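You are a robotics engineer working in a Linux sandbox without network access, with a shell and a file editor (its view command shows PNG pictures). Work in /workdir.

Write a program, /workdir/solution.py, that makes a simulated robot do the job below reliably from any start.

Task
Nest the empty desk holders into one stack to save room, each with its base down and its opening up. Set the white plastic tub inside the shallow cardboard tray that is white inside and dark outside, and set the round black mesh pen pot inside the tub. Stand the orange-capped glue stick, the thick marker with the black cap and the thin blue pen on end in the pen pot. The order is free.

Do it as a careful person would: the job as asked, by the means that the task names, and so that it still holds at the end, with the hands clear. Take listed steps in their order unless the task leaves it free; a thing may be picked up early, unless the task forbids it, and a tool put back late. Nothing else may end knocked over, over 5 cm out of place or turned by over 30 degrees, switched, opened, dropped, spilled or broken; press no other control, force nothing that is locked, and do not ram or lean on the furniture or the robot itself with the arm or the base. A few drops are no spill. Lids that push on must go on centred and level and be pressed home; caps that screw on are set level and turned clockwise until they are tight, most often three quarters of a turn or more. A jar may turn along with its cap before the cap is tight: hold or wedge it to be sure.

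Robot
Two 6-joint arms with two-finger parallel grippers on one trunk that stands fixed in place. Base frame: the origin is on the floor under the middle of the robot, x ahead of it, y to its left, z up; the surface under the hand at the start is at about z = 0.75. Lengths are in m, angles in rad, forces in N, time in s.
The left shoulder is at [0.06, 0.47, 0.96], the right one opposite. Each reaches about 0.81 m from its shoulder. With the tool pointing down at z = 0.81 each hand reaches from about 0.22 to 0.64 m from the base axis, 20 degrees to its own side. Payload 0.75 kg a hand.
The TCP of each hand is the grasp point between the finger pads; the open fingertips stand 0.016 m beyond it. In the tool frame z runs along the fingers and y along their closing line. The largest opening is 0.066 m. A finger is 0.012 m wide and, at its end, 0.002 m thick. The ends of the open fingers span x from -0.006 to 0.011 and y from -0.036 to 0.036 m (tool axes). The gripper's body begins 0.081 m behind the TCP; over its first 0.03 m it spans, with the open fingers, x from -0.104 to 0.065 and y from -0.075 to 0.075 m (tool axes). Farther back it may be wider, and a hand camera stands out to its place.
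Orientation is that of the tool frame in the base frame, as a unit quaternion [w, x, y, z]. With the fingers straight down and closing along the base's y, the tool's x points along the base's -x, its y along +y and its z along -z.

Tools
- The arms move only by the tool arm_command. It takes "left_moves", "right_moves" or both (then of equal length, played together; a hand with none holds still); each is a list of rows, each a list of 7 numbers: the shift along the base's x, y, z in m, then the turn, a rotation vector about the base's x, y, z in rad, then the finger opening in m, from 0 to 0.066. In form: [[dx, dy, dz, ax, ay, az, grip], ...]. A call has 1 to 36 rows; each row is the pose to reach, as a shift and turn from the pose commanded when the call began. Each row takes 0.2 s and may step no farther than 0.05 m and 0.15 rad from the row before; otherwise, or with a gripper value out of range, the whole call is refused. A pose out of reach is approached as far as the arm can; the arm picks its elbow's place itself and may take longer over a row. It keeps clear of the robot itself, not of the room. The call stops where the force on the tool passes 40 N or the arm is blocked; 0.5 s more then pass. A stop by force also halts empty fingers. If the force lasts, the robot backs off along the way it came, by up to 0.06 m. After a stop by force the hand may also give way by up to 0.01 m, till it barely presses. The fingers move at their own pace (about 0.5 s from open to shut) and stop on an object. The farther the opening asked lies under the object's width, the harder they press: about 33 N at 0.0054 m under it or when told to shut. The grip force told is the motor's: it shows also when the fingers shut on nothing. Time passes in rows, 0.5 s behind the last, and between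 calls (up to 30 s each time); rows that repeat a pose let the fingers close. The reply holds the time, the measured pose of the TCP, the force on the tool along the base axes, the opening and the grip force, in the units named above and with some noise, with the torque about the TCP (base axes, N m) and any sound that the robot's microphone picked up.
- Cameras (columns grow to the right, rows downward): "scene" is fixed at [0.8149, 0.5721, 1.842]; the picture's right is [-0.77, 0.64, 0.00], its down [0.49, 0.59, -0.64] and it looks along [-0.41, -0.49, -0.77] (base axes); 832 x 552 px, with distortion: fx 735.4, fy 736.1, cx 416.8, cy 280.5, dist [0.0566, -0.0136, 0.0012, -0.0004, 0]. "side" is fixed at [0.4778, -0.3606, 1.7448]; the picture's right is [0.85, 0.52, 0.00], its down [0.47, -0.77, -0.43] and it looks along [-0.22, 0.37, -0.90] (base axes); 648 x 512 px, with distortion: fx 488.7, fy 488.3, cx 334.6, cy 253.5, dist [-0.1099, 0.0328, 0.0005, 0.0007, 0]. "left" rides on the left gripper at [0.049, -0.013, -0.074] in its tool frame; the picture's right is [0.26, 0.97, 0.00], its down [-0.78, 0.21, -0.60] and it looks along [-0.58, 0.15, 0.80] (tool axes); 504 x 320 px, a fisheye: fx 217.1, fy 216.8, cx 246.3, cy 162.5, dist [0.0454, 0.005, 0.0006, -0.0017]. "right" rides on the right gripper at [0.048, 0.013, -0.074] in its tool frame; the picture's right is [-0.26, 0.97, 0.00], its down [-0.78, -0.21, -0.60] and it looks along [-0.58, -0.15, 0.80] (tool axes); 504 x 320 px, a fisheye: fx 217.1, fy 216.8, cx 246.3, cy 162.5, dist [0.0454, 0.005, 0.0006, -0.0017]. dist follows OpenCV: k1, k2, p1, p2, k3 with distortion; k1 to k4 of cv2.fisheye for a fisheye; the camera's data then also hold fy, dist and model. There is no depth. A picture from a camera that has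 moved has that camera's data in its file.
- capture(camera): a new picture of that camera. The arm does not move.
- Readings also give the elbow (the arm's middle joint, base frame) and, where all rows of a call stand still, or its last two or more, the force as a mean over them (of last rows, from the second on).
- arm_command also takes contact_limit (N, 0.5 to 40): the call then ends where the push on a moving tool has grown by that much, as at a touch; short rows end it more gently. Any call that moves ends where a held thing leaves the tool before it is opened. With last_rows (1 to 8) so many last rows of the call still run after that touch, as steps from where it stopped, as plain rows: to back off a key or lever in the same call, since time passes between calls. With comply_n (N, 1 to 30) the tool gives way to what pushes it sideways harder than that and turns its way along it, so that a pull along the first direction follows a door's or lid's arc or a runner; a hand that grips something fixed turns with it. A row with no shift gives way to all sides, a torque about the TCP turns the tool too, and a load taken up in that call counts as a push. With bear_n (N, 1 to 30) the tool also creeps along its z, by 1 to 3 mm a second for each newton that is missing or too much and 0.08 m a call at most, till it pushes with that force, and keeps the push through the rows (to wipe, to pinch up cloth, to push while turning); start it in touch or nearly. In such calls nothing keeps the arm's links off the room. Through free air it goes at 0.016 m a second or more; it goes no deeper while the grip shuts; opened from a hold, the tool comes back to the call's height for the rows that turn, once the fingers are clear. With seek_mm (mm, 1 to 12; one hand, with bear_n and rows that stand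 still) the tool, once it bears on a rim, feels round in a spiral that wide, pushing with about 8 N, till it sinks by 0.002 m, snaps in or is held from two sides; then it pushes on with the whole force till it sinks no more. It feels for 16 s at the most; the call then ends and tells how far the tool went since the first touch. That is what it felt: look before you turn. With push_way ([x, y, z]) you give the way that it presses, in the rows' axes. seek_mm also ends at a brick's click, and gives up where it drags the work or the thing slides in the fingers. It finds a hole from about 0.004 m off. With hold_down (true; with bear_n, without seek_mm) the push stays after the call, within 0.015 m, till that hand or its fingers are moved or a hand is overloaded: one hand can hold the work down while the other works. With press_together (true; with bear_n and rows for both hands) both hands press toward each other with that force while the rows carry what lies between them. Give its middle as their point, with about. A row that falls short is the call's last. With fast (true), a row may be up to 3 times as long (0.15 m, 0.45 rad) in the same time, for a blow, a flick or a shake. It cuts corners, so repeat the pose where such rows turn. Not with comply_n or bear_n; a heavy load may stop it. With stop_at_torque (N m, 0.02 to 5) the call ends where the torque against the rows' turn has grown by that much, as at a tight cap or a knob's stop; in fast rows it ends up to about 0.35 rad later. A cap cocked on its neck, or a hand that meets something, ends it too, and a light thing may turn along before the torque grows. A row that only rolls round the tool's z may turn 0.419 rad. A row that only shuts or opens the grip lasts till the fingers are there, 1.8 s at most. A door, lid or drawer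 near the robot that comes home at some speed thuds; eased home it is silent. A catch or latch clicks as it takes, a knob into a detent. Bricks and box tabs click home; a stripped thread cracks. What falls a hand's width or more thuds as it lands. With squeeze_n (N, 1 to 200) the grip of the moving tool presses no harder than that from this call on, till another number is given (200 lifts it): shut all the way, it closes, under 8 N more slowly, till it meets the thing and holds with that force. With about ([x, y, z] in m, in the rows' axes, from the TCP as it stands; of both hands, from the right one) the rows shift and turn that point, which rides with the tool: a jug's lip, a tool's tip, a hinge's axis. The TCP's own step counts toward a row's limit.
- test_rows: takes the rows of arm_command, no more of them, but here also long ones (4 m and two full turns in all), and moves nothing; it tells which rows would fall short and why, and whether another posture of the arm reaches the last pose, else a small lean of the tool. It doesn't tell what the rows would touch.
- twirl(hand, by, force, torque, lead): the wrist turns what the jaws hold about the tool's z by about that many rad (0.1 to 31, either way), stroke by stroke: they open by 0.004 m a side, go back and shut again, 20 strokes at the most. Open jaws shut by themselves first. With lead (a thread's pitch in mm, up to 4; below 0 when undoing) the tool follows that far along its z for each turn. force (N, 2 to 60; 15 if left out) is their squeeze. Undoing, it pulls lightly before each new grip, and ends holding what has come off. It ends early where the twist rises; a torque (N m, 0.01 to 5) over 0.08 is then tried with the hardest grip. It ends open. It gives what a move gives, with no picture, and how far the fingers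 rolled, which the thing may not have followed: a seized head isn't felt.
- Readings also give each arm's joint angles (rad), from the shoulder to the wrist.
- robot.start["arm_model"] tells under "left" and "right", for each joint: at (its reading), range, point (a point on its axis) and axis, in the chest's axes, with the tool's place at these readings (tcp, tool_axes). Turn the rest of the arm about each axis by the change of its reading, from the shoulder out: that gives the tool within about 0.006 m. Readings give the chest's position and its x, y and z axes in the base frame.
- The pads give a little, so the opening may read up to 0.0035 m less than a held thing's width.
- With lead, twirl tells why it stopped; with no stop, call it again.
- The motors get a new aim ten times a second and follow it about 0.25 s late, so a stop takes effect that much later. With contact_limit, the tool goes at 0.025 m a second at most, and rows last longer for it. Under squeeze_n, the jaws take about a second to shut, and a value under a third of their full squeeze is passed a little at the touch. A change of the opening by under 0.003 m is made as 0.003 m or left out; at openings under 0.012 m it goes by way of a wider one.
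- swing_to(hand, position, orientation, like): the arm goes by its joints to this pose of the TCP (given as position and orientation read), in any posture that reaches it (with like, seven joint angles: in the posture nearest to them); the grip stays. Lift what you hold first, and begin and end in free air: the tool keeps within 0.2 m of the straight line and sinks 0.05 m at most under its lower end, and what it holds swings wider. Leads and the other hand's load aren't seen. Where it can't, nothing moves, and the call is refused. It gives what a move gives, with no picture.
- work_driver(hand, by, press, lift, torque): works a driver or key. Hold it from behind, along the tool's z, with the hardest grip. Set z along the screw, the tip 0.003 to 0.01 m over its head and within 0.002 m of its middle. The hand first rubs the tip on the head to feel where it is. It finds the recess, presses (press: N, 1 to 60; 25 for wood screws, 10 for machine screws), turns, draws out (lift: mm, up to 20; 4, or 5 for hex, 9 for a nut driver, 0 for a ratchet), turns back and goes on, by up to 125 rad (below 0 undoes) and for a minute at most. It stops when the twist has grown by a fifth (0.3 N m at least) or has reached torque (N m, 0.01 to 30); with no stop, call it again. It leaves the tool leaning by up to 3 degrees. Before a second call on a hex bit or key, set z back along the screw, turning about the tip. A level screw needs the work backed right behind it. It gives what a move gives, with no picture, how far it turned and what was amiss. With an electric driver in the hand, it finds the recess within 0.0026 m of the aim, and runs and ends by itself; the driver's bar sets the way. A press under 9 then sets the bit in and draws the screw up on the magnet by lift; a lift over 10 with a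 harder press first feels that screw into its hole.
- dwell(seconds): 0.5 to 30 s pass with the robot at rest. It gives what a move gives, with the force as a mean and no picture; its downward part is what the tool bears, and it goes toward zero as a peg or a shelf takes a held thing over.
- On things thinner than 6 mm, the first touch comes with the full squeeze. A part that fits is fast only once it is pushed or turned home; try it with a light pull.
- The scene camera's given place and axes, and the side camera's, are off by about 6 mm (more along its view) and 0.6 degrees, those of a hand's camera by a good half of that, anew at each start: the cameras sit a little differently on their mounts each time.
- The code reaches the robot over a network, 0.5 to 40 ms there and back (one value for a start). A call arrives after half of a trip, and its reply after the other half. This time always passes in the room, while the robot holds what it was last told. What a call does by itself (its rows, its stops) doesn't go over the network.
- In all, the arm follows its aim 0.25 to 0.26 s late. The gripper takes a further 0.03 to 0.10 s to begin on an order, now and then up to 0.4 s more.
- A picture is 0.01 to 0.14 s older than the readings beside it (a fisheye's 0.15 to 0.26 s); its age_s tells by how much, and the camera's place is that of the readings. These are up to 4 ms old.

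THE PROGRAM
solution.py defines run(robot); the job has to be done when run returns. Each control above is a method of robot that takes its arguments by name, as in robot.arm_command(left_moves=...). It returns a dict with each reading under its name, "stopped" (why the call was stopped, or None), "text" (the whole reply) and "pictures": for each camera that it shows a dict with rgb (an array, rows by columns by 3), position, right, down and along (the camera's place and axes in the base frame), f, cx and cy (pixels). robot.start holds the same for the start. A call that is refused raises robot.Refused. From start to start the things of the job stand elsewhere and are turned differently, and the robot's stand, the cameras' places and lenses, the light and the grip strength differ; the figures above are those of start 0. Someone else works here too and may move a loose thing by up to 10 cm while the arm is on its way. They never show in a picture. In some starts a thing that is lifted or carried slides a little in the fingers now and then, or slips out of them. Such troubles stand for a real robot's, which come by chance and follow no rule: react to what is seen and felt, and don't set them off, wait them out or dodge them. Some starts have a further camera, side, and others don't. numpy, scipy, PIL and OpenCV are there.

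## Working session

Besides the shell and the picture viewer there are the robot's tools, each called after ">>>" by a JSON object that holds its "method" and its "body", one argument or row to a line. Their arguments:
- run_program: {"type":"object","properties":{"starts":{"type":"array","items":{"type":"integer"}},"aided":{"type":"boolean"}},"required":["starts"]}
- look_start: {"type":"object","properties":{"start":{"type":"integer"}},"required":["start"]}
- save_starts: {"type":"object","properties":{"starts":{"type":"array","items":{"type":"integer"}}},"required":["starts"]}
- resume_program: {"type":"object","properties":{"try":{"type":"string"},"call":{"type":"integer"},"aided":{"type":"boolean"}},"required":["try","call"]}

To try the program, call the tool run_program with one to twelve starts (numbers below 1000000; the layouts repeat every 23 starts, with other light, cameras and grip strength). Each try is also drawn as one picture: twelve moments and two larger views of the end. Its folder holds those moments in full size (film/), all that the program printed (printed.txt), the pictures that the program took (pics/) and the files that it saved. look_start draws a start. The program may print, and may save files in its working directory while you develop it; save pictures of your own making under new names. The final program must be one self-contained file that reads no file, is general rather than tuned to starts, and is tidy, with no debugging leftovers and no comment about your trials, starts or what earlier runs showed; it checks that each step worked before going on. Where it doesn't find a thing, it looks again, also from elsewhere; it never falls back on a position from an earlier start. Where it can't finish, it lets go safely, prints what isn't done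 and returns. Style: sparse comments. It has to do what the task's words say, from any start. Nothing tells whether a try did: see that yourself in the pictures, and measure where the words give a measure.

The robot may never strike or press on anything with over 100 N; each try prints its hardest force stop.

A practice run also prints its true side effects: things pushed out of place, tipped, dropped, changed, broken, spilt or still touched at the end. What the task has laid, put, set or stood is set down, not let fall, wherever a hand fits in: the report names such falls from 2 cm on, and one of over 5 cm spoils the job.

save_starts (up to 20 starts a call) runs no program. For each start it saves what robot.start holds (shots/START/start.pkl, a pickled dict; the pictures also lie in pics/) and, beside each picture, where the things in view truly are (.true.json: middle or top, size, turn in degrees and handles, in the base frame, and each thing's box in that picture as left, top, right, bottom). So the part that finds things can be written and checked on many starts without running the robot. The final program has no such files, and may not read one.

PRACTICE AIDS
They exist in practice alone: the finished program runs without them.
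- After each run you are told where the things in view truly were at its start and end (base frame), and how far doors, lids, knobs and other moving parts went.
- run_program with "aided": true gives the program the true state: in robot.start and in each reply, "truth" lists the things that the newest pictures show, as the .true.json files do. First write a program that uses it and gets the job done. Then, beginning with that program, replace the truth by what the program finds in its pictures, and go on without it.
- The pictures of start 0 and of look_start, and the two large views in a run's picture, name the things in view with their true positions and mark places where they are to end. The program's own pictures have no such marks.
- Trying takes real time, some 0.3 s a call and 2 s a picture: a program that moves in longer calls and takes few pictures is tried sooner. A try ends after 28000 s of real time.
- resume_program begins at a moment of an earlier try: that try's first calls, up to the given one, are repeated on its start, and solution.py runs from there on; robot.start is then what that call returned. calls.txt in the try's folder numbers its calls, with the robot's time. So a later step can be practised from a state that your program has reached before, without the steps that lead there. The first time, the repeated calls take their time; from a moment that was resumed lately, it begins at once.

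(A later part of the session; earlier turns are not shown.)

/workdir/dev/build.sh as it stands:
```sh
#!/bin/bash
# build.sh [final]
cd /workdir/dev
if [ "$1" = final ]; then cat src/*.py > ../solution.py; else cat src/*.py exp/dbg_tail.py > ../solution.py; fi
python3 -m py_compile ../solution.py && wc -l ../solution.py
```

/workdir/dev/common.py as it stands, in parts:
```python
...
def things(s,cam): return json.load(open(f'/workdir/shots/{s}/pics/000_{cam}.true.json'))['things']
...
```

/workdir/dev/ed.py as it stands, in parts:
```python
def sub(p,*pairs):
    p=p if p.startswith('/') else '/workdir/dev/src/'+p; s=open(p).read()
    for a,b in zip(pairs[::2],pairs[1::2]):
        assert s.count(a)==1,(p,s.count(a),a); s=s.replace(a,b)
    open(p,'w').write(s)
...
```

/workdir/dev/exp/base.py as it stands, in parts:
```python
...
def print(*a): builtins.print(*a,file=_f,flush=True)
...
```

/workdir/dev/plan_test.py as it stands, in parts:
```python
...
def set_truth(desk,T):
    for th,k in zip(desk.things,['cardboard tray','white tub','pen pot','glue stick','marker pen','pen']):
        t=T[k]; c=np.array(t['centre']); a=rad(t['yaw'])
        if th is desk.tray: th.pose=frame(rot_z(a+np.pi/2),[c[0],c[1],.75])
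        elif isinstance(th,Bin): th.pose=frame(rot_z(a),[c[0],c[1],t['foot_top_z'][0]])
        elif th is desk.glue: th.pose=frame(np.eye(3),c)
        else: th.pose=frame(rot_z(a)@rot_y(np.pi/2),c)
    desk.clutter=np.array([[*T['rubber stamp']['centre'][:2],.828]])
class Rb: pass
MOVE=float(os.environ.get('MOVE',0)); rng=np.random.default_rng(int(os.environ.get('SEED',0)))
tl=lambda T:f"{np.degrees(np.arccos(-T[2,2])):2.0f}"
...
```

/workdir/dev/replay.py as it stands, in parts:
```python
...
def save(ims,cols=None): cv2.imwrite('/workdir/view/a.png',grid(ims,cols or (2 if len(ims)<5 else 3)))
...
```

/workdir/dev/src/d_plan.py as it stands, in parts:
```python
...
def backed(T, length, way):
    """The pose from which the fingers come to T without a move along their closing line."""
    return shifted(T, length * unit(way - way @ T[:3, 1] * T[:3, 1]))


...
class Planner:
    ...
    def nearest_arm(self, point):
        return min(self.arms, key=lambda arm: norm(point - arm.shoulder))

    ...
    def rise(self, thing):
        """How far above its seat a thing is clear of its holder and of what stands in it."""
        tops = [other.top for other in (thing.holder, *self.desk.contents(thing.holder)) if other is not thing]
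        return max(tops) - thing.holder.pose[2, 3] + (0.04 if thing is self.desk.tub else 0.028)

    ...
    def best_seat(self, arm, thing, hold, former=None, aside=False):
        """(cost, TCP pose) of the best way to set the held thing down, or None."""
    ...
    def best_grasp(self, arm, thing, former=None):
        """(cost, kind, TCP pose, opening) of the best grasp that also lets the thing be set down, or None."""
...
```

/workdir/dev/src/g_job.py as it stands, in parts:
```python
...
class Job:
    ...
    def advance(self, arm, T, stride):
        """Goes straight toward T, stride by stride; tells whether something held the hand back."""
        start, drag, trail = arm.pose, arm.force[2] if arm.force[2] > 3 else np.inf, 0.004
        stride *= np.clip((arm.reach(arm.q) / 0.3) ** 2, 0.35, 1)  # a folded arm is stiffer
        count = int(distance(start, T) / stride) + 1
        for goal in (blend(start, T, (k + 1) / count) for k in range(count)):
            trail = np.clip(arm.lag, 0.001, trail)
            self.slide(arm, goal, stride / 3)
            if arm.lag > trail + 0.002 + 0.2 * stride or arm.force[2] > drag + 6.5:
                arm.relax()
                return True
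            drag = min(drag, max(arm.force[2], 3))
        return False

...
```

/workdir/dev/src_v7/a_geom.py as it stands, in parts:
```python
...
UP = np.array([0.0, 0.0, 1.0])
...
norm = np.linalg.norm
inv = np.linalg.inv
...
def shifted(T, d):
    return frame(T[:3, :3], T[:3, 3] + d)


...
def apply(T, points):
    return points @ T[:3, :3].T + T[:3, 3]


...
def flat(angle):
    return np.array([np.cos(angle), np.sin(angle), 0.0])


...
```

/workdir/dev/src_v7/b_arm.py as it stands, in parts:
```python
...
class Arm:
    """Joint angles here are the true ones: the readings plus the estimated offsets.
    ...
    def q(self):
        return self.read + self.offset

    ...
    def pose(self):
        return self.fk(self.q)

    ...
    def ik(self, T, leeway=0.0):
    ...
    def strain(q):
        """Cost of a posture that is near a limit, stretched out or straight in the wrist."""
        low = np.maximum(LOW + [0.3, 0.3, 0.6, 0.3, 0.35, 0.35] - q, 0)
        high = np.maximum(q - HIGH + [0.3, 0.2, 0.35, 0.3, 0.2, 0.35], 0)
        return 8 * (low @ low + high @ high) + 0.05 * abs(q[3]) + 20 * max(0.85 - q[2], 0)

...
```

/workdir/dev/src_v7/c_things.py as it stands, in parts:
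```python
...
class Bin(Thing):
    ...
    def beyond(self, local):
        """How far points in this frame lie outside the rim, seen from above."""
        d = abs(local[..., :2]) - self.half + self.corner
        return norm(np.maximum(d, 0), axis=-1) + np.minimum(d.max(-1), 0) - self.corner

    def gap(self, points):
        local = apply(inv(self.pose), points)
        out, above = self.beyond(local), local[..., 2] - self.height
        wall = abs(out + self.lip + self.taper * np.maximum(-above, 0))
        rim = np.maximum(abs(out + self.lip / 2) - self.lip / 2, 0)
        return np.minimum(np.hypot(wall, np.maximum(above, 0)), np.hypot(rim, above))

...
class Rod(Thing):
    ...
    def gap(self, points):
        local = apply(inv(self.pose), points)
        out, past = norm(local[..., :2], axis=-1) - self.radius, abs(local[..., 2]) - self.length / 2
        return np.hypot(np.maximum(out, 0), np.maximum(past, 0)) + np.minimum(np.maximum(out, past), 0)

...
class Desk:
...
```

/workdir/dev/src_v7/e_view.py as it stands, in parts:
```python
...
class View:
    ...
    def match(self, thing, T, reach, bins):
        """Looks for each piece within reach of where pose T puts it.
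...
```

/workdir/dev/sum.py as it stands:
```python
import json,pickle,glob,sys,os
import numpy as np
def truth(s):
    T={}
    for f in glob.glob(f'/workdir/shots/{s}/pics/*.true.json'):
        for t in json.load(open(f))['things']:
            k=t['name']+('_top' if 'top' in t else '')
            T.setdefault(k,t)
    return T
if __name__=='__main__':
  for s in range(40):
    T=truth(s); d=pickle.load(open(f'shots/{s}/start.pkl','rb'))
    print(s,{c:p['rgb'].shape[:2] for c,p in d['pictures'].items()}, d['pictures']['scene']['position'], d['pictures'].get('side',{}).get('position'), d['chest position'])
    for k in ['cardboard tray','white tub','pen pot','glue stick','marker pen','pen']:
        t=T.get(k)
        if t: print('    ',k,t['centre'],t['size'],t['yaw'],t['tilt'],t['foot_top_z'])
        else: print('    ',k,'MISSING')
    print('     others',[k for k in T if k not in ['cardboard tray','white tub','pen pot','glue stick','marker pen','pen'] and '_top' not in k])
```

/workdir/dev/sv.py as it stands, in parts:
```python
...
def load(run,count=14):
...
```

```bash
cd /workdir; cat > solution.py <<'E'
def run(robot):
    print(robot.start["text"][:900])
    for c in ("left", "right", "scene"):
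        robot.capture(camera=c)
E
sed -n '/=== glue/,/review/p' runs/026_start162/dbg.txt | cut -c1-170
```

```text
112   fetch === glue stick
112    best_grasp 5.9 [508 133 845] h-67 t36 camlow 
112    best_grasp None 
113    go l [508 133 905] h-67 t36 camlow e[1 1 2] 0.3d w55.4 
114    track True glue stick @[508 133 799] lean 0 sup 0.60/0.61 err [ 6 -4  1] tilt 0 
114    best_grasp 6.1 [508 133 845] h-68 t36 camlow 
115    slide l [508 133 883] h-68 t36 camlow e[2 1 0] 0.3d w55.4 
116    track True glue stick @[507 134 799] lean 0 sup 0.74/0.89 err [ 5 -3  1] tilt 0 
116    best_grasp 6.0 [507 134 845] h-67 t36 camlow 
117    slide l [506 134 875] h-67 t36 camlow e[0 1 1] 0.4d w55.4 
119    advance l [507 134 845] h-67 t36 camlow e[0 0 1] 0.4d w55.4 lag[0, 1] 
121    slide l [506 134 885] h-67 t36 camlow e[-2  1 -5] 1.0d w23.5 
122    go r [ 251 -186 1011] h38 t45 camlow e[ 1 -1  0] 0.5d w66.0 
123    go l [343 -99 979] h-63 t36 camlow e[ 0  0 -3] 0.1d w23.5 
126     go r [ 431 -191 1011] h128 t45 camlow e[-1  1 -1] 0.3d w66.0 
127     track True pen pot @[340 -91 804] lean 0 sup 1.77/2.12 err [ 5 -3  0] tilt 0 
127    inspect True glue stick @[344 -99 932] lean 0 sup 1.42/1.92 err [ 3 -3  1] tilt 0 hold [26  1 36] [-0.59, -0.0, -0.81] 
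128    slide l [ 345 -104  962] h-63 t36 camlow e[ 1  1 -3] 0.8d w23.5 
131     go r [ 253 -190 1011] h37 t45 camlow e[ 0 -1 -5] 0.4d w66.0 
132     track True pen pot @[340 -91 804] lean 1 sup 1.74/2.18 err [ 5 -3  0] tilt 0 
132    inspect True glue stick @[ 346 -102  915] lean 0 sup 1.18/1.92 err [ 3 -2  1] tilt 1 hold [26  1 36] [-0.59, 0.01, -0.81] 
133    slide l [ 345 -104  960] h-63 t36 camlow e[-1 -2  3] 0.7d w23.5 
139    advance l [ 345 -104  859] h-63 t36 camlow e[1 0 3] 0.6d w23.5 lag[2, 0, 3, 2, -1, 3] 
143    advance l [ 345 -104  827] h-63 t36 camlow e[ 1 -3 24] 1.5d w23.5 TOUCH lag[0, 4, 8] 
145    review ===
```

>>> {"method": "resume_program", "body": {
  "try": "025_start162",
  "call": 138,
  "aided": true
}}

```text
start 162: the program ran to its end; ended at 299 s after 3 calls; force stops 1, the hardest at 40 N; side effects: glue stick is still touched; picture: runs/027_start162/film.png
truly, at the start (base frame, m): white tub middle [0.312, -0.397, 0.8], turned -2.0 degrees; cardboard tray top [0.417, -0.127, 0.751], turned -97.0 degrees; pen pot middle [0.285, 0.212, 0.799], turned -111.0 degrees; white tub top [0.312, -0.397, 0.753], turned -2.0 degrees; glue stick middle [0.502, 0.137, 0.798], turned 147.0 degrees; pen pot top [0.285, 0.212, 0.754], turned -111.0 degrees; marker pen middle [0.566, 0.05, 0.759], turned 0.0 degrees; pen middle [0.445, 0.201, 0.755], turned 172.0 degrees; cardboard tray middle [0.409, -0.124, 0.773], turned -97.0 degrees; rubber stamp middle [0.499, 0.265, 0.789], turned -107.0 degrees; loose job slip middle [0.323, 0.344, 0.751], its own corners [[0.294, 0.402, 0.75], [0.278, 0.298, 0.75], [0.351, 0.287, 0.75], [0.367, 0.39, 0.75]], 100% lying open; slip pad middle [0.607, 0.152, 0.754], turned -92.0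 degrees; ink pad middle [0.483, 0.377, 0.757], turned -95.0 degrees; ink pad lid middle [0.557, 0.371, 0.755], turned to 178.0 degrees (shut 0.0, open 178.0); loose order slip middle [0.629, 0.292, 0.75], its own corners [[0.597, 0.348, 0.75], [0.586, 0.244, 0.75], [0.66, 0.236, 0.75], [0.671, 0.341, 0.75]], 100% lying open
truly, at the end (base frame, m): white tub middle [0.373, -0.088, 0.802], turned -7.0 degrees; cardboard tray top [0.417, -0.127, 0.751], turned -97.0 degrees; pen pot middle [0.337, -0.087, 0.804], turned -110.0 degrees; white tub top [0.373, -0.088, 0.754], turned -7.0 degrees; glue stick middle [0.344, -0.098, 0.92], turned 128.0 degrees; pen pot top [0.337, -0.087, 0.759], turned -110.0 degrees; marker pen middle [0.566, 0.05, 0.759], turned 0.0 degrees; pen middle [0.445, 0.201, 0.755], turned 172.0 degrees; cardboard tray middle [0.409, -0.124, 0.773], turned -97.0 degrees; slip pad middle [0.607, 0.152, 0.754], turned -92.0 degrees; rubber stamp middle [0.499, 0.265, 0.789], turned -107.0 degrees; paper scrap middle [0.346, -0.56, 0.752], turned 172.0 degrees
truly, parts that move: ink pad lid turns from 0 (shut) to 178 (open) degrees: 178 at the start, 178 to 178 on the way, 178 at the end; stapler arm turns from 0 (shut) to 5 (open) degrees: -0 at the start, -0 to -0 on the way, -0 at the end; staple magazine slides from 0 (shut) to 60 (open) mm: 0 at the start, 0 to 0 on the way, 0 at the end; staple carrier turns from 0 (shut) to 10 (open) degrees: -0 at the start, -0 to -0 on the way, -0 at the end; punch lever turns from 0 (shut) to 17 (open) degrees: -0 at the start, -0 to -0 on the way, -0 at the end
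t: 299.1
left_position: [0.3488, -0.0919, 0.9584]
left_orientation: [0.157, 0.498, 0.847, -0.099]
left_ft_force: [-15.2, 28.5, -8.4]
left_wrist_torque: [-0.37, -0.13, -0.02]
left_grip_width: 0.0235
left_gripper_force: 32.8
left_joint angles: [1.096, 0.82, 0.0, 0.672, -0.002, 1.278, 0.033]
left_elbow: [0.1791, 0.2389, 1.1211]
right_position: [0.2724, -0.2047, 1.0085]
right_orientation: [0.346, -0.415, 0.824, 0.17]
right_ft_force: [0.2, -0.7, 7.7]
right_wrist_torque: [-0.38, 0.2, 0.09]
right_grip_width: 0.0656
right_gripper_force: 0.0
right_joint angles: [0.876, -0.469, 0.0, 2.402, 0.079, 0.421, -0.115]
right_elbow: [0.0068, -0.5342, 1.2539]
right joints allow a turn about the tool's z of: [3.142, -2.967]
chest position: [0.0001, 0.0, 0.96]
chest axes: [[1.0, 0.0, 0.0], [0.0, 1.0, 0.0], [0.0, 0.0, 1.0]]
stops so far: 1, the hardest at 40 N
```

```bash
cd /workdir; cp dev/final_025.py solution.py; ls runs/027_start162/pics; python3 - <<'E'
from PIL import Image
import glob
fs=sorted(glob.glob('/workdir/runs/027_start162/pics/*.png'))[-3:]
ims={f.split('_')[-1][:-4]:Image.open(f).convert('RGB') for f in fs}
W=Image.new('RGB',(504+832,640)); W.paste(ims['left'],(0,0)); W.paste(ims['right'],(0,320)); W.paste(ims['scene'],(504,0)); W.save('/workdir/dev/view/a.png')
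E
```

```text
169_left.json
169_left.png
170_right.json
170_right.png
171_scene.json
171_scene.pngTraceback (most recent call last):
  File "<stdin>", line 5, in <module>
    fp = builtins.open(filename, "w+b")
FileNotFoundError: [Errno 2] No such file or directory: '/workdir/dev/view/a.png'
```

View /workdir/dev/view/a.png

```text
The path /workdir/dev/view/a.png does not exist. Please provide a valid path.
```

```bash
cd /workdir; python3 - <<'E'
from PIL import Image
import glob
fs=sorted(glob.glob('/workdir/runs/027_start162/pics/*.png'))[-3:]
ims={f.split('_')[-1][:-4]:Image.open(f).convert('RGB') for f in fs}
W=Image.new('RGB',(504+832,640)); W.paste(ims['left'],(0,0)); W.paste(ims['right'],(0,320)); W.paste(ims['scene'],(504,0)); W.save('/workdir/view/a.png')
E
```

```text
(no output)
```

View /workdir/view/a.png

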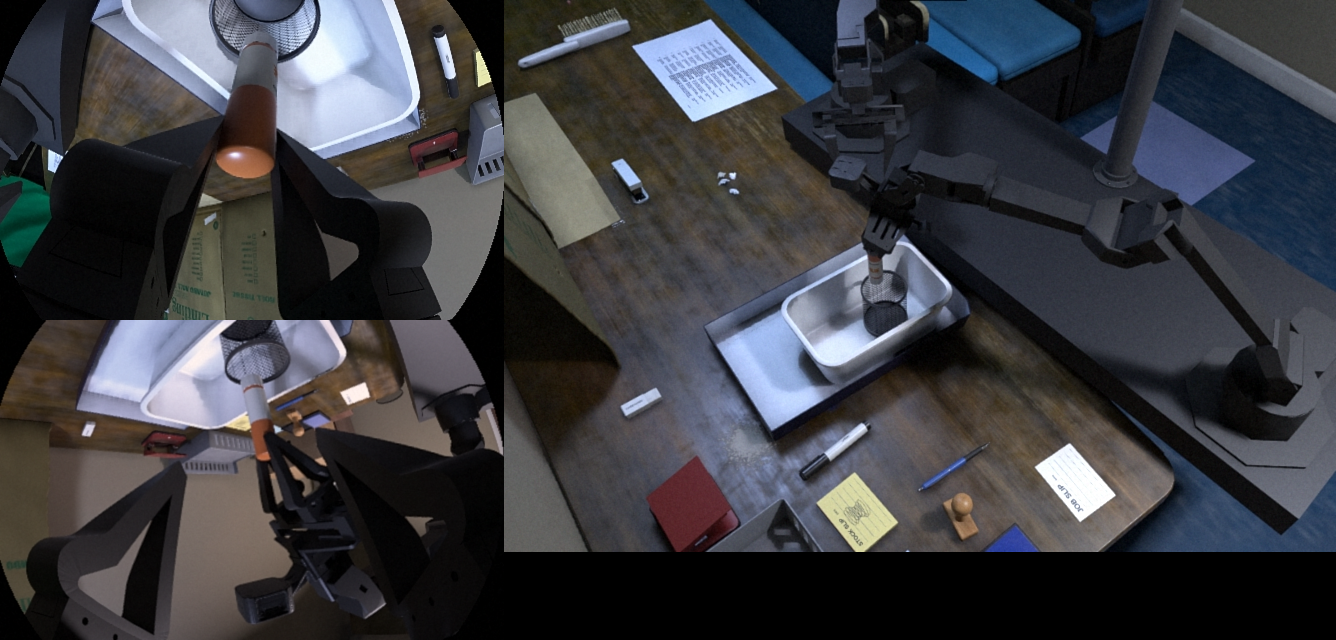

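```bash
cd /workdir; cat > /tmp/fq.py <<'E'
import glob,pickle,numpy as np,gc
rows=[]
for f in sorted(glob.glob('/workdir/runs/02[0-6]*/log.pkl')):
    try: L=pickle.load(open(f,'rb'))
    except Exception as e: continue
    s=int(f.split('start')[1].split('/')[0])
    for n,(name,kw,r) in enumerate(L):
        if name!='arm_command': continue
        a='left' if 'left_moves' in kw else 'right'
        j=r[a+'_joint angles']; rows.append((s,n,a=='left',j[3],j[5],np.linalg.norm(r[a+'_ft_force']),r[a+'_grip_width'],bool(r.get('stopped'))))
    del L; gc.collect()
R=np.array(rows); np.save('/tmp/fq.npy',R)
for lo,hi in zip([0,.65,.7,.75,.8,.85,.9,1,1.1,1.3,1.6,2,2.5],[.65,.7,.75,.8,.85,.9,1,1.1,1.3,1.6,2,2.5,3.2]):
    m=(R[:,3]>=lo)&(R[:,3]<hi)
    if m.any(): print(lo,hi,m.sum(),'runs',len(set(R[m,0])),'F pct50/95/max',np.percentile(R[m,5],[50,95,100]).round(0),'stops',int(R[m,7].sum()), sorted(set(R[m,0].astype(int).tolist()))[:10] if hi<=.85 else '')
E
python3 /tmp/fq.py; cat dev/plan_test.py
```

```text
0.65 0.7 1 runs 1 F pct50/95/max [32. 32. 32.] stops 0 [122]
0.7 0.75 4 runs 3 F pct50/95/max [29. 29. 29.] stops 0 [120, 133, 143]
0.75 0.8 7 runs 6 F pct50/95/max [25. 35. 35.] stops 0 [120, 135, 139, 143, 153, 155]
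0.8 0.85 16 runs 12 F pct50/95/max [31. 37. 37.] stops 0 [119, 122, 124, 130, 132, 135, 138, 139, 143, 146]
0.85 0.9 53 runs 28 F pct50/95/max [27. 32. 33.] stops 0 
0.9 1 229 runs 43 F pct50/95/max [24. 31. 34.] stops 0 
1 1.1 466 runs 43 F pct50/95/max [11. 29. 32.] stops 2 
1.1 1.3 1744 runs 43 F pct50/95/max [ 8. 24. 30.] stops 0 
1.3 1.6 2193 runs 43 F pct50/95/max [ 9. 21. 28.] stops 2 
1.6 2 2333 runs 43 F pct50/95/max [ 8. 17. 30.] stops 2 
2 2.5 1622 runs 43 F pct50/95/max [ 8. 15. 39.] stops 5 
2.5 3.2 203 runs 28 F pct50/95/max [ 8. 14. 39.] stops 3 
import sys,time,pickle,os
src=''.join(open(f'/workdir/dev/src/{f}.py').read() for f in ('a_geom','b_arm','c_things','d_plan')); exec(src)
from sum import truth
def set_truth(desk,T):
    for th,k in zip(desk.things,['cardboard tray','white tub','pen pot','glue stick','marker pen','pen']):
        t=T[k]; c=np.array(t['centre']); a=rad(t['yaw'])
        if th is desk.tray: th.pose=frame(rot_z(a+np.pi/2),[c[0],c[1],.75])
        elif isinstance(th,Bin): th.pose=frame(rot_z(a),[c[0],c[1],t['foot_top_z'][0]])
        elif th is desk.glue: th.pose=frame(np.eye(3),c)
        else: th.pose=frame(rot_z(a)@rot_y(np.pi/2),c)
    desk.clutter=np.array([[*T['rubber stamp']['centre'][:2],.828]])
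class Rb: pass
MOVE=float(os.environ.get('MOVE',0)); rng=np.random.default_rng(int(os.environ.get('SEED',0)))
tl=lambda T:f"{np.degrees(np.arccos(-T[2,2])):2.0f}"
if __name__=='__main__':
  for s in (map(int,sys.argv[1:]) if len(sys.argv)>1 else range(23)):
    T=truth(s)
    if 'cardboard tray' not in T: T=dict(truth(s+23 if s+23<40 else s),**T)
    if 'cardboard tray' not in T: continue
    r=Rb(); r.start=pickle.load(open(f'/workdir/shots/{s}/start.pkl','rb'))
    desk=Desk(); set_truth(desk,T); arms=Arm(r,'left'),Arm(r,'right'); arms[0].other,arms[1].other=arms[::-1]; P=Planner(desk,arms); out=[]
    for th in desk.things[1:]:
        for _ in range(50*(MOVE>0)):
            M=shifted(th.pose,MOVE*flat(rng.uniform(0,7)))
            if desk.gap(apply(M,th.skin),[th]).min()>.008 and desk.tray.beyond(apply(inv(desk.tray.pose),M[:3,3]))>0: th.pose=M; break
        txt=''
        for _ in range(3):
            near=P.nearest_arm(th.pose[:3,3]); O=[]
            for arm in(near,near.other):
                g=None if O and O[0][0]<4 else P.best_grasp(arm,th)
                if g: O.append((g[0]+(arm is not near),arm,*g[2:]))
            if not O: txt+=f'NO {th.name} {th.pose[:2,3].round(2)}'; th.pose=None if isinstance(th,Rod) else th.pose; break
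            c,arm,G,op=min(O,key=lambda o:o[0]); hold=inv(G)@th.pose; b=P.best_seat(arm,th,hold)
            txt+=f"{arm.name[0]}{c:.1f} t{tl(G)} h{P.hand_cost(G,op,th):.0f}"
            if b: th.pose=b[1]@hold; break
            th.pose=P.best_seat(arm,th,hold,aside=True)[1]@hold; th.returns+=1; txt+=f' >{(th.pose[:2,3]*100).round().astype(int)} '
        out.append(txt)
    print(f'{s:2d}',*out,sep='|',flush=True)
```

```bash
cd /workdir/dev; python3 - <<'E'
import numpy as np
R=np.load('/tmp/fq.npy'); np.set_printoptions(suppress=True,precision=2,linewidth=150)
print(R[(R[:,7]>0)|(R[:,5]>33)])
E
grep -h STOP ../runs/02[0-6]*/dbg.txt | cut -c1-120 | sed 's/^ *[0-9]* *//' | sort | uniq -c
cat > /tmp/pq.py <<'E'
import sys; sys.path.insert(0,'/workdir/dev')
from plan_test import *
for s in (map(int,sys.argv[1:]) if len(sys.argv)>1 else range(23)):
    T=truth(s)
    if 'cardboard tray' not in T: T=dict(truth(s+23 if s+23<40 else s),**T)
    if 'cardboard tray' not in T: continue
    r=Rb(); r.start=pickle.load(open(f'/workdir/shots/{s}/start.pkl','rb'))
    desk=Desk(); set_truth(desk,T); arms=Arm(r,'left'),Arm(r,'right'); arms[0].other,arms[1].other=arms[::-1]; P=Planner(desk,arms); out=[]
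    for th in desk.things[1:]:
        for _ in range(50*(MOVE>0)):
            M=shifted(th.pose,MOVE*flat(rng.uniform(0,7)))
            if desk.gap(apply(M,th.skin),[th]).min()>.008 and desk.tray.beyond(apply(inv(desk.tray.pose),M[:3,3]))>0: th.pose=M; break
        txt=''
        for _ in range(3):
            near=P.nearest_arm(th.pose[:3,3]); O=[]
            for arm in(near,near.other):
                g=None if O and O[0][0]<4 else P.best_grasp(arm,th)
                if g: O.append((g[0]+(arm is not near),arm,*g[2:]))
            if not O: txt+=f'NO {th.name} {th.pose[:2,3].round(2)}'; th.pose=None if isinstance(th,Rod) else th.pose; break
            c,arm,G,op=min(O,key=lambda o:o[0]); hold=inv(G)@th.pose; b=P.best_seat(arm,th,hold)
            txt+=f"{arm.name[0]}{c:.1f} t{tl(G)} {min(arm.ik(G)[2],arm.ik(backed(G,.06,UP))[2]):.2f}"
            if b: txt+=f" {min(arm.ik(b[1])[2],arm.ik(shifted(b[1],P.rise(th)*UP))[2]):.2f}"; th.pose=b[1]@hold; break
            th.pose=P.best_seat(arm,th,hold,aside=True)[1]@hold; th.returns+=1; txt+=f' >{(th.pose[:2,3]*100).round().astype(int)} '
        out.append(txt)
    print(f'{s:2d}',*out,sep='|',flush=True)
E
time python3 /tmp/pq.py
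```

```text
[[119.   130.     1.     1.07   1.17   9.32   0.     1.  ]
 [119.   212.     1.     1.88   1.61   4.27   0.07   1.  ]
 [120.   209.     1.     1.45   1.51   7.59   0.     1.  ]
 [121.    80.     1.     2.06   1.2    4.74   0.     1.  ]
 [121.   253.     1.     2.61   0.37   9.78   0.03   1.  ]
 [121.   262.     1.     2.61   0.37   8.54   0.03   1.  ]
 [121.   271.     1.     2.61   0.36  10.12   0.03   1.  ]
 [121.   280.     1.     2.61   0.37  39.5    0.03   0.  ]
 [122.   225.     1.     1.04   1.4   14.4    0.     1.  ]
 [122.   250.     1.     0.82   1.83  34.53   0.01   0.  ]
 [124.   205.     1.     2.22   0.37  35.71   0.03   0.  ]
 [125.    77.     1.     2.3    0.9    1.91   0.     1.  ]
 [125.    95.     1.     2.31   0.9    2.36   0.     1.  ]
 [119.    22.     1.     1.54   0.48   2.15   0.     1.  ]
 [119.   153.     1.     2.38   0.41   5.47   0.     1.  ]
 [128.   226.     1.     2.52   0.38  33.8    0.03   0.  ]
 [132.    80.     1.     2.06   0.95   2.41   0.     1.  ]
 [135.    87.     1.     0.84   1.46  33.39   0.     0.  ]
 [137.   212.     1.     2.23   0.51  37.69   0.03   0.  ]
 [138.    87.     1.     0.91   1.38  33.     0.     0.  ]
 [143.    87.     1.     0.79   1.56  34.36   0.     0.  ]
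 [145.   236.     1.     2.37   0.36  38.65   0.03   0.  ]
 [139.   137.     1.     0.77   1.24  34.73   0.02   0.  ]
 [139.   147.     1.     0.84   1.18  37.31   0.02   0.  ]
 [152.   214.     1.     1.91   0.8    1.67   0.     1.  ]
 [155.   104.     1.     0.82   1.67  36.5    0.     0.  ]
 [155.   105.     1.     0.9    1.59  33.79   0.     0.  ]]
      1 STOP stopped in row 11 (left hand): the force on the tool passed its limit at 40 N (the readings are from after 
      1 STOP stopped in row 11 (left hand): the force on the tool passed its limit at 46 N (the readings are from after 
      1 STOP stopped in row 11 (left hand): the force on the tool passed its limit at 48 N (the readings are from after 
      1 STOP stopped in row 12 (left hand): the held thing left the tool; the commanded pose is now the measured one
      1 STOP stopped in row 2 (right hand): the held thing left the tool; the commanded pose is now the measured one
      1 STOP stopped in row 23 (left hand): the held thing left the tool; the commanded pose is now the measured one
      1 STOP stopped in row 4 (left hand): the held thing left the tool; the commanded pose is now the measured one
      2 STOP stopped in row 5 (left hand): the held thing left the tool; the commanded pose is now the measured one
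      5 STOP stopped in row 6 (left hand): the held thing left the tool; the commanded pose is now the measured one
 0|r1.6 t19 2.42 1.73|l1.3 t12 2.28 0.86|l4.2 t24 2.02 0.95|l1.7 t35 1.57 1.61|l2.4 t43 2.29 1.21
 1|r2.8 t19 2.34 1.85|l2.6 t24 2.33 0.94|l4.9 t24 1.46 0.75|l4.4 t27 1.25 1.67|l5.8 t 5 1.48 >[43 14] l6.4 t30 2.06 1.15
 2|r1.5 t19 1.87 1.13|l0.7 t 0 2.21 0.97|l3.4 t24 1.88 1.22|l4.6 t27 1.89 1.90|l0.8 t35 2.42 1.26
 3|r0.4 t19 2.25 1.27|l1.1 t12 2.46 1.01|l3.8 t24 1.29 1.08|l3.3 t23 1.35 1.59|l0.9 t35 2.17 1.19
 4|r0.2 t19 1.56 1.33|l1.1 t12 2.45 0.99|l4.0 t24 2.05 1.07|l1.9 t28 1.58 1.25|l0.8 t35 1.96 1.17
 5|r0.9 t19 1.55 1.15|l1.5 t12 2.41 0.84|l4.2 t24 1.95 0.94|l1.8 t35 1.52 1.18|l2.5 t35 2.50 1.26
 6|r1.1 t19 1.66 1.22|l1.0 t12 2.28 0.99|l3.8 t24 1.74 1.06|l6.1 t 9 1.33 >[43 26] l3.0 t36 2.43 1.20|l2.3 t30 2.56 1.80
 7|r0.3 t19 2.06 1.53|l1.0 t12 2.10 0.95|l3.8 t24 1.87 1.04|l2.3 t29 1.55 1.57|l5.8 t 5 1.84 >[43 23] l3.0 t43 2.44 0.95
 8|r0.3 t19 2.09 1.54|l1.1 t12 2.28 0.96|l3.7 t24 1.70 1.04|l6.8 t 9 1.16 >[38 19] l2.6 t29 2.24 1.75|l1.6 t42 1.38 1.23
 9|r0.3 t19 1.93 1.29|l0.9 t 0 2.43 0.90|l4.0 t24 2.26 1.12|l2.0 t28 1.61 1.30|l3.9 t23 1.09 1.91
10|r0.2 t19 2.10 1.28|l0.9 t12 2.31 1.03|l3.6 t24 2.11 1.15|l2.1 t35 1.99 1.31|l5.7 t 0 1.42 >[43 26] l2.7 t36 2.43 1.10
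12|r2.0 t19 2.09 1.67|l1.7 t24 2.10 1.07|l3.1 t24 1.43 0.88|l4.9 t27 1.38 1.74|l3.6 t35 2.02 0.83
13|r0.5 t19 1.48 1.29|l0.4 t 0 2.49 1.17|l3.3 t 0 2.02 0.91|l3.7 t21 2.09 1.79|l5.3 t35 1.32 1.64
14|r1.2 t19 1.94 1.49|l1.1 t12 2.25 0.93|l3.9 t24 1.82 1.02|l3.7 t27 1.65 1.32|l1.4 t36 1.93 1.51
15|r1.1 t19 1.82 1.20|l1.3 t12 2.32 0.86|l4.0 t24 2.03 0.95|l3.2 t35 1.40 1.19|l2.8 t35 2.06 1.27
16|r1.0 t19 1.93 1.17|l1.0 t12 2.00 0.98|l3.9 t24 2.06 1.06|l6.0 t 0 1.19 >[43 23] l3.0 t39 2.36 1.46|l0.9 t35 1.39 1.17
17|r0.3 t19 2.07 1.51|l0.9 t12 2.11 1.03|l3.3 t24 1.76 1.15|l1.9 t28 1.58 1.77|l2.5 t36 1.53 1.14
18|r4.4 t19 1.97 1.09|l5.3 t36 1.47 0.97|l6.8 t36 1.66 0.83|l10.2 t27 1.15 1.22|l2.3 t36 2.18 1.16
19|r0.4 t19 2.01 1.59|l1.0 t12 1.96 0.96|l3.8 t24 1.93 1.04|l3.1 t23 1.48 1.81|l1.7 t35 1.54 1.08
20|r1.0 t19 1.87 1.21|l1.4 t12 2.38 0.85|l3.9 t24 1.72 0.94|l1.4 t35 1.73 1.18|l2.6 t35 2.10 1.26
21|r0.4 t19 2.07 1.58|l1.0 t12 2.37 0.99|l3.8 t24 2.12 1.07|l2.1 t35 1.69 1.67|l1.7 t42 2.16 1.43
real	1m26.938s
user	1m26.114s
sys	0m0.158s
```

```bash
cd /workdir/runs; show(){ awk -v a=$2 -v b=$3 '$1+0>=a && $1+0<=b' $1/dbg.txt | cut -c1-150; }; show 023_start145 226 239; echo; show 020_start121 246 256; cat > /tmp/f2.py <<'E'
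import pickle,glob,numpy as np
np.set_printoptions(suppress=True,precision=1,linewidth=150)
for run,n in (('023_start145',236),('02[23]_start137',212),('020_start124',205),('020_start121',280)):
  for f in glob.glob(f'/workdir/runs/{run}/log.pkl'):
    L=pickle.load(open(f,'rb'))
    if np.linalg.norm(L[n][2]['left_ft_force'])<30: continue
    print(f)
    for k in range(n-6,n+2):
        r=L[k][2]; print(k,L[k][0][:3],np.array(r['left_position'])*1e3,np.array(r['left_ft_force']),np.round(np.array(L[k][1].get('left_moves',[[0]*3]))[-1,:3]*1e3,1))
E
python3 /tmp/f2.py
```

```text
226     track True cardboard tray @[417 -29 773] lean 0 sup 1.34/1.34 err [-1 -2  0] tilt 0 (old 222) 
226     track True white tub @[399 -26 802] lean 0 sup 1.29/1.32 err [ 0 -1  0] tilt 0 
226     track True pen pot @[365 -25 804] lean 0 sup 0.84/1.26 err [2 1 0] tilt 0 
226    seek True blue pen @[431 227 754] lean 90 sup 3.66/4.00 err [ 5 -2 -1] tilt 0 
226   find blue pen @[431 227 754] lean 90 sup 3.66/4.00 err [ 5 -2 -1] tilt 0 
226   fetch === blue pen
226    best_grasp 4.1 [389 250 773] h-18 t36 camlow 
226    best_grasp None 
227    go l [383 241 832] h-18 t36 camlow e[ 1 -2  0] 0.2d w31.9 
228    track True blue pen @[429 227 755] lean 90 sup 0.72/1.00 err [ 3 -2  0] tilt 0 
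228    best_grasp 4.6 [388 251 773] h-20 t36 camlow 
229    slide l [384 246 810] h-20 t36 camlow e[-1  0 -2] 0.3d w31.9 
230    track True blue pen @[429 227 755] lean 90 sup 0.69/1.00 err [ 3 -2  0] tilt 0 
230    best_grasp 4.4 [387 252 773] h-20 t36 camlow 
231    slide l [384 247 802] h-20 t36 camlow e[ 0  1 -1] 0.5d w31.9 
233    advance l [386 250 781] h-20 t36 camlow e[-1  0 -1] 0.3d w31.9 lag[-2, -1] 
237    advance l [389 255 753] h-20 t36 camlow e[-1 -4 18] 0.7d w31.7 TOUCH lag[1, 2, 7] 
239    slide l [388 250 811] h-20 t37 camlow e[1 0 1] 0.4d w8.6 

246    track True blue pen @[392 381 755] lean 90 sup 0.74/1.00 err [0 4 0] tilt 0 
246    best_grasp 2.4 [344 383 773] h13 t30 camlow 
247    slide l [343 376 810] h13 t30 camlow e[ 0  1 -2] 0.5d w32.0 
248    track True blue pen @[392 381 755] lean 90 sup 0.77/1.00 err [0 4 0] tilt 0 
248    best_grasp 2.3 [344 383 773] h13 t30 camlow 
249    slide l [343 377 802] h13 t30 camlow e[-1  0 -2] 0.3d w32.0 
251    advance l [344 381 781] h13 t30 camlow e[-1 -1 -1] 0.2d w32.0 lag[0, -1] 
253     STOP stopped in row 11 (left hand): the force on the tool passed its limit at 48 N (the readings are from after the stop); the commanded pose 
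253     TROUBLE advance the left arm was stopped
253   fetch === blue pen
253    best_grasp 2.2 [344 383 773] h13 t30 camlow 
254    go l [343 372 832] h13 t30 camlow e[ 1 -1 -2] 0.3d w32.0 
255    track True blue pen @[391 380 755] lean 90 sup 0.75/1.00 err [-1  3  0] tilt 0 
255    best_grasp 2.3 [343 382 773] h13 t30 camlow 
256    slide l [342 375 810] h13 t30 camlow e[1 1 1] 0.2d w32.0 
/workdir/runs/023_start145/log.pkl
230 cap [395.7 261.8 810.8] [ 1.7 -1.9  5. ] [0. 0. 0.]
231 arm [396.3 263.9 804.3] [ 2.6 -1.3  4.4] [ 0.9  1.  -6. ]
232 arm [398.  265.  793.3] [ 2.2 -2.2  5.2] [  1.    0.6 -11.3]
233 arm [398.4 264.1 784. ] [-1.3 -0.4  6.9] [ 2.5 -1.6 -7.8]
234 arm [399.1 264.8 779.2] [-6.1  3.   8.6] [ 3.2 -1.2 -3.3]
235 arm [399.7 264.7 775.5] [-5.5  5.7  9.8] [ 0.7 -0.6 -4.6]
236 arm [400.9 263.9 775.3] [-21.7  12.1  29.6] [ 2.7  1.5 -5.1]
237 arm [401.1 263.6 775.5] [-4.5  3.   5.3] [-1.2 -2.9  9.8]
/workdir/runs/023_start137/log.pkl
206 cap [341.1 306.9 808.4] [ 0.6 -2.1  7.5] [0. 0. 0.]
207 arm [342.9 306.2 800.8] [0.  1.5 7.2] [ 0.8 -2.1 -7.8]
208 arm [343.7 306.  791.2] [ 2.5 -0.6  6.5] [  0.2   0.1 -10.6]
209 arm [341.4 307.1 776.9] [-0.4 -0.3  7.3] [ -1.3   0.8 -13.2]
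210 arm [343.2 306.7 771.1] [ 0.9 -1.2  7.1] [ 1.  -0.  -5.7]
211 arm [343.6 306.8 766.8] [-13.1   6.7  11.2] [ 4.3 -1.6 -5.1]
212 arm [343.8 306.9 766.4] [-3.1  2.1 37.5] [-4.   2.7 -8.7]
213 arm [343.5 307.  767. ] [ 1.3 -1.   2.1] [ 5.1 -2.8 15.1]
/workdir/runs/020_start124/log.pkl
199 arm [417.9 314.8 806.6] [-9.   4.   4.4] [  9.4  -3.9 -19.3]
200 cap [417.9 314.8 806.6] [-9.   4.   4.4] [0. 0. 0.]
201 arm [420.2 314.5 799.7] [-10.7   1.8   5.8] [ 3.2  1.3 -7.9]
202 arm [424.1 313.8 790.2] [-6.4  0.9  5.6] [  2.6   0.6 -10.4]
203 arm [423.1 315.6 776.4] [-9.4  1.7  7.5] [  0.3   1.7 -12.5]
204 arm [425.2 316.4 771.6] [-9.8  1.5  7.4] [ 2.1  0.2 -5.4]
205 arm [427.7 316.5 771.2] [-21.6   8.3  27.2] [ 1.5 -0.1 -6.9]
206 arm [427.1 316.2 771.3] [-5.7  2.   4.3] [ 0.  -0.9 10.6]
/workdir/runs/020_start121/log.pkl
274 arm [342.5 375.1 809.6] [ 1.3 -1.5  5.5] [ -4.6   7.2 -27.2]
275 cap [342.5 375.1 809.6] [ 1.3 -1.5  5.5] [0. 0. 0.]
276 arm [341.9 376.2 800.6] [ 0.3 -0.6  4.6] [-0.8  1.6 -9.1]
277 arm [341.1 379.1 788.2] [ 1.8 -2.   4.5] [ -0.4   2.4 -11.6]
278 arm [341.9 380.4 779.3] [ 0.4 -0.5  5.5] [ 1.4  2.4 -8.9]
279 arm [341.8 381.2 771.9] [ 2.5 -1.1  8.1] [-0.1  1.4 -7.5]
280 arm [342.2 380.7 771.2] [-18.6   4.9  34.5] [ 0.1  1.4 -5.9]
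281 arm [341.9 380.7 771.5] [-2.   1.7  9.6] [ 2.4 -5.2  8.7]
```

```bash
cd /workdir/dev; python3 - <<'E'
from ed import *
sub('b_arm.py','20 * max(0.85 - q[2], 0)','50 * max(0.88 - q[2], 0)')
sub('g_job.py','np.clip((arm.reach(arm.q) / 0.3) ** 2, 0.35, 1)','np.clip((arm.reach(arm.q) / 0.37) ** 2, 0.35, 1)')
E
python3 /tmp/pq.py 0 1 5 7 12 13 15 18 20 > /tmp/a.txt & MOVE=0.08 SEED=1 python3 /tmp/pq.py 0 1 5 7 12 13 15 18 20 > /tmp/b.txt; wait; cat /tmp/a.txt; echo; cat /tmp/b.txt
cat > /tmp/f3.py <<'E'
import glob,pickle,re,numpy as np,gc
rows=[]
for d in sorted(glob.glob('/workdir/runs/02[2-6]*/')):
    try: L=pickle.load(open(d+'log.pkl','rb'))
    except Exception: continue
    for l in open(d+'dbg.txt'):
        m=re.match(r' *(\d+) +advance (\w) .* w([\d.]+) TOUCH',l)
        if m:
            r=L[int(m[1])-1][2]; a='left' if m[2]=='l' else 'right'; j=r[a+'_joint angles']
            reach=np.hypot(.3,.06)*np.sin(j[1]+np.arctan2(.06,.3))+.3*np.sin(j[1]+j[3])
            rows.append((reach,np.linalg.norm(r[a+'_ft_force']),r[a+'_ft_force'][2],float(m[3])))
    del L; gc.collect()
R=np.array(rows)
for lo,hi in zip([0,.2,.24,.27,.3,.33,.36,.4,.45,.5],[.2,.24,.27,.3,.33,.36,.4,.45,.5,.7]):
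    m=(R[:,0]>=lo)&(R[:,0]<hi)
    if m.any(): print(lo,hi,m.sum(),np.percentile(R[m,1],[50,100]).round(0),np.percentile(R[m,2],[50,100]).round(0))
E
python3 /tmp/f3.py
```

```text
 0|r1.6 t19 2.42 1.73|l1.5 t12 2.28 0.90|l4.1 t24 2.02 0.99|l1.7 t35 1.57 1.63|l2.4 t43 2.29 1.23
 1|r2.8 t19 2.34 1.85|l2.6 t24 2.33 0.94|l5.8 t36 1.57 1.12|l4.4 t27 1.25 1.67|l5.8 t 5 1.48 >[43 14] l6.4 t30 2.06 1.15
 5|r0.9 t19 1.55 1.15|l1.7 t24 2.40 1.14|l3.6 t24 2.01 0.99|l1.8 t35 1.52 1.18|l1.9 t35 2.50 0.95
 7|r0.3 t19 2.06 1.53|l1.0 t12 2.10 0.95|l3.8 t24 1.87 1.04|l2.3 t29 1.55 1.57|l5.8 t 5 1.84 >[43 23] l3.0 t43 2.44 0.95
12|r2.0 t19 2.09 1.67|l1.7 t24 2.10 1.07|l3.1 t24 1.43 0.88|l4.9 t27 1.38 1.74|l3.7 t28 2.07 0.92
13|r0.5 t19 1.48 1.29|l0.4 t 0 2.49 1.17|l3.3 t 0 2.02 0.91|l3.7 t21 2.09 1.79|l5.3 t35 1.32 1.64
15|r1.1 t19 1.82 1.20|l1.5 t12 2.30 0.89|l3.5 t24 2.10 1.03|l3.2 t35 1.40 1.21|l2.2 t35 2.06 0.99
18|r4.4 t19 1.97 1.09|l5.3 t36 1.47 0.97|l7.8 t36 1.66 0.83|l10.2 t27 1.15 1.22|l2.3 t36 2.18 1.16
20|r1.0 t19 1.87 1.21|l1.6 t12 2.31 0.89|l3.4 t24 1.72 1.03|l1.4 t35 1.73 1.21|l1.9 t35 2.10 0.98

 0|r1.6 t19 2.18 1.73|l1.5 t12 2.33 0.90|l4.3 t24 1.45 0.99|l1.9 t36 1.87 1.23|l6.0 t10 1.83 >[43 17] l3.3 t43 2.31 0.88
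 1|r2.8 t19 2.05 1.85|l2.6 t24 2.33 0.92|l5.6 t36 1.35 1.12|l1.5 t35 1.61 1.30|l5.8 t35 1.77 1.06
 5|r1.0 t19 1.39 1.15|l1.6 t12 2.33 0.88|l3.5 t24 1.92 1.03|l4.8 t27 1.72 1.59|l2.0 t35 2.60 0.98
 7|r0.4 t19 2.34 1.53|l1.0 t12 1.98 0.96|l3.7 t24 1.53 1.04|l1.8 t35 1.23 1.65|l2.3 t36 1.11 1.65
12|r2.0 t19 2.33 1.67|l1.8 t24 2.22 1.07|l3.2 t24 1.21 0.88|l11.7 t33 0.97 1.20|l4.1 t35 2.15 1.21
13|r0.6 t19 1.06 1.29|l0.2 t 0 2.32 1.16|l3.3 t 0 2.12 0.91|l4.1 t27 1.53 1.81|l4.9 t42 2.37 1.15
15|r1.1 t19 1.45 1.20|l1.5 t12 2.10 0.89|l3.6 t24 2.29 1.03|l1.8 t36 1.03 1.22|l4.3 t28 1.74 1.05
18|r4.3 t19 1.64 1.09|l5.3 t36 1.70 0.98|l7.9 t36 1.74 0.83|l3.1 t39 1.02 1.10|l2.9 t28 2.30 0.95
20|r1.0 t19 1.50 1.21|l1.5 t12 2.25 0.88|l3.3 t24 1.43 1.03|l2.0 t36 1.47 1.22|l3.8 t35 1.42 0.97
0 0.2 1 [19. 19.] [17. 17.]
0.2 0.24 1 [16. 16.] [16. 16.]
0.24 0.27 4 [24. 34.] [19. 28.]
0.27 0.3 7 [22. 39.] [18. 30.]
0.3 0.33 9 [24. 38.] [19. 38.]
0.33 0.36 12 [20. 27.] [16. 24.]
0.36 0.4 17 [15. 29.] [13. 24.]
0.4 0.45 44 [16. 30.] [11. 22.]
0.45 0.5 67 [13. 28.] [11. 19.]
0.5 0.7 100 [14. 28.] [10. 16.]
```

```bash
cd /workdir; dev/build.sh
```

```text
1613 ../solution.py
```

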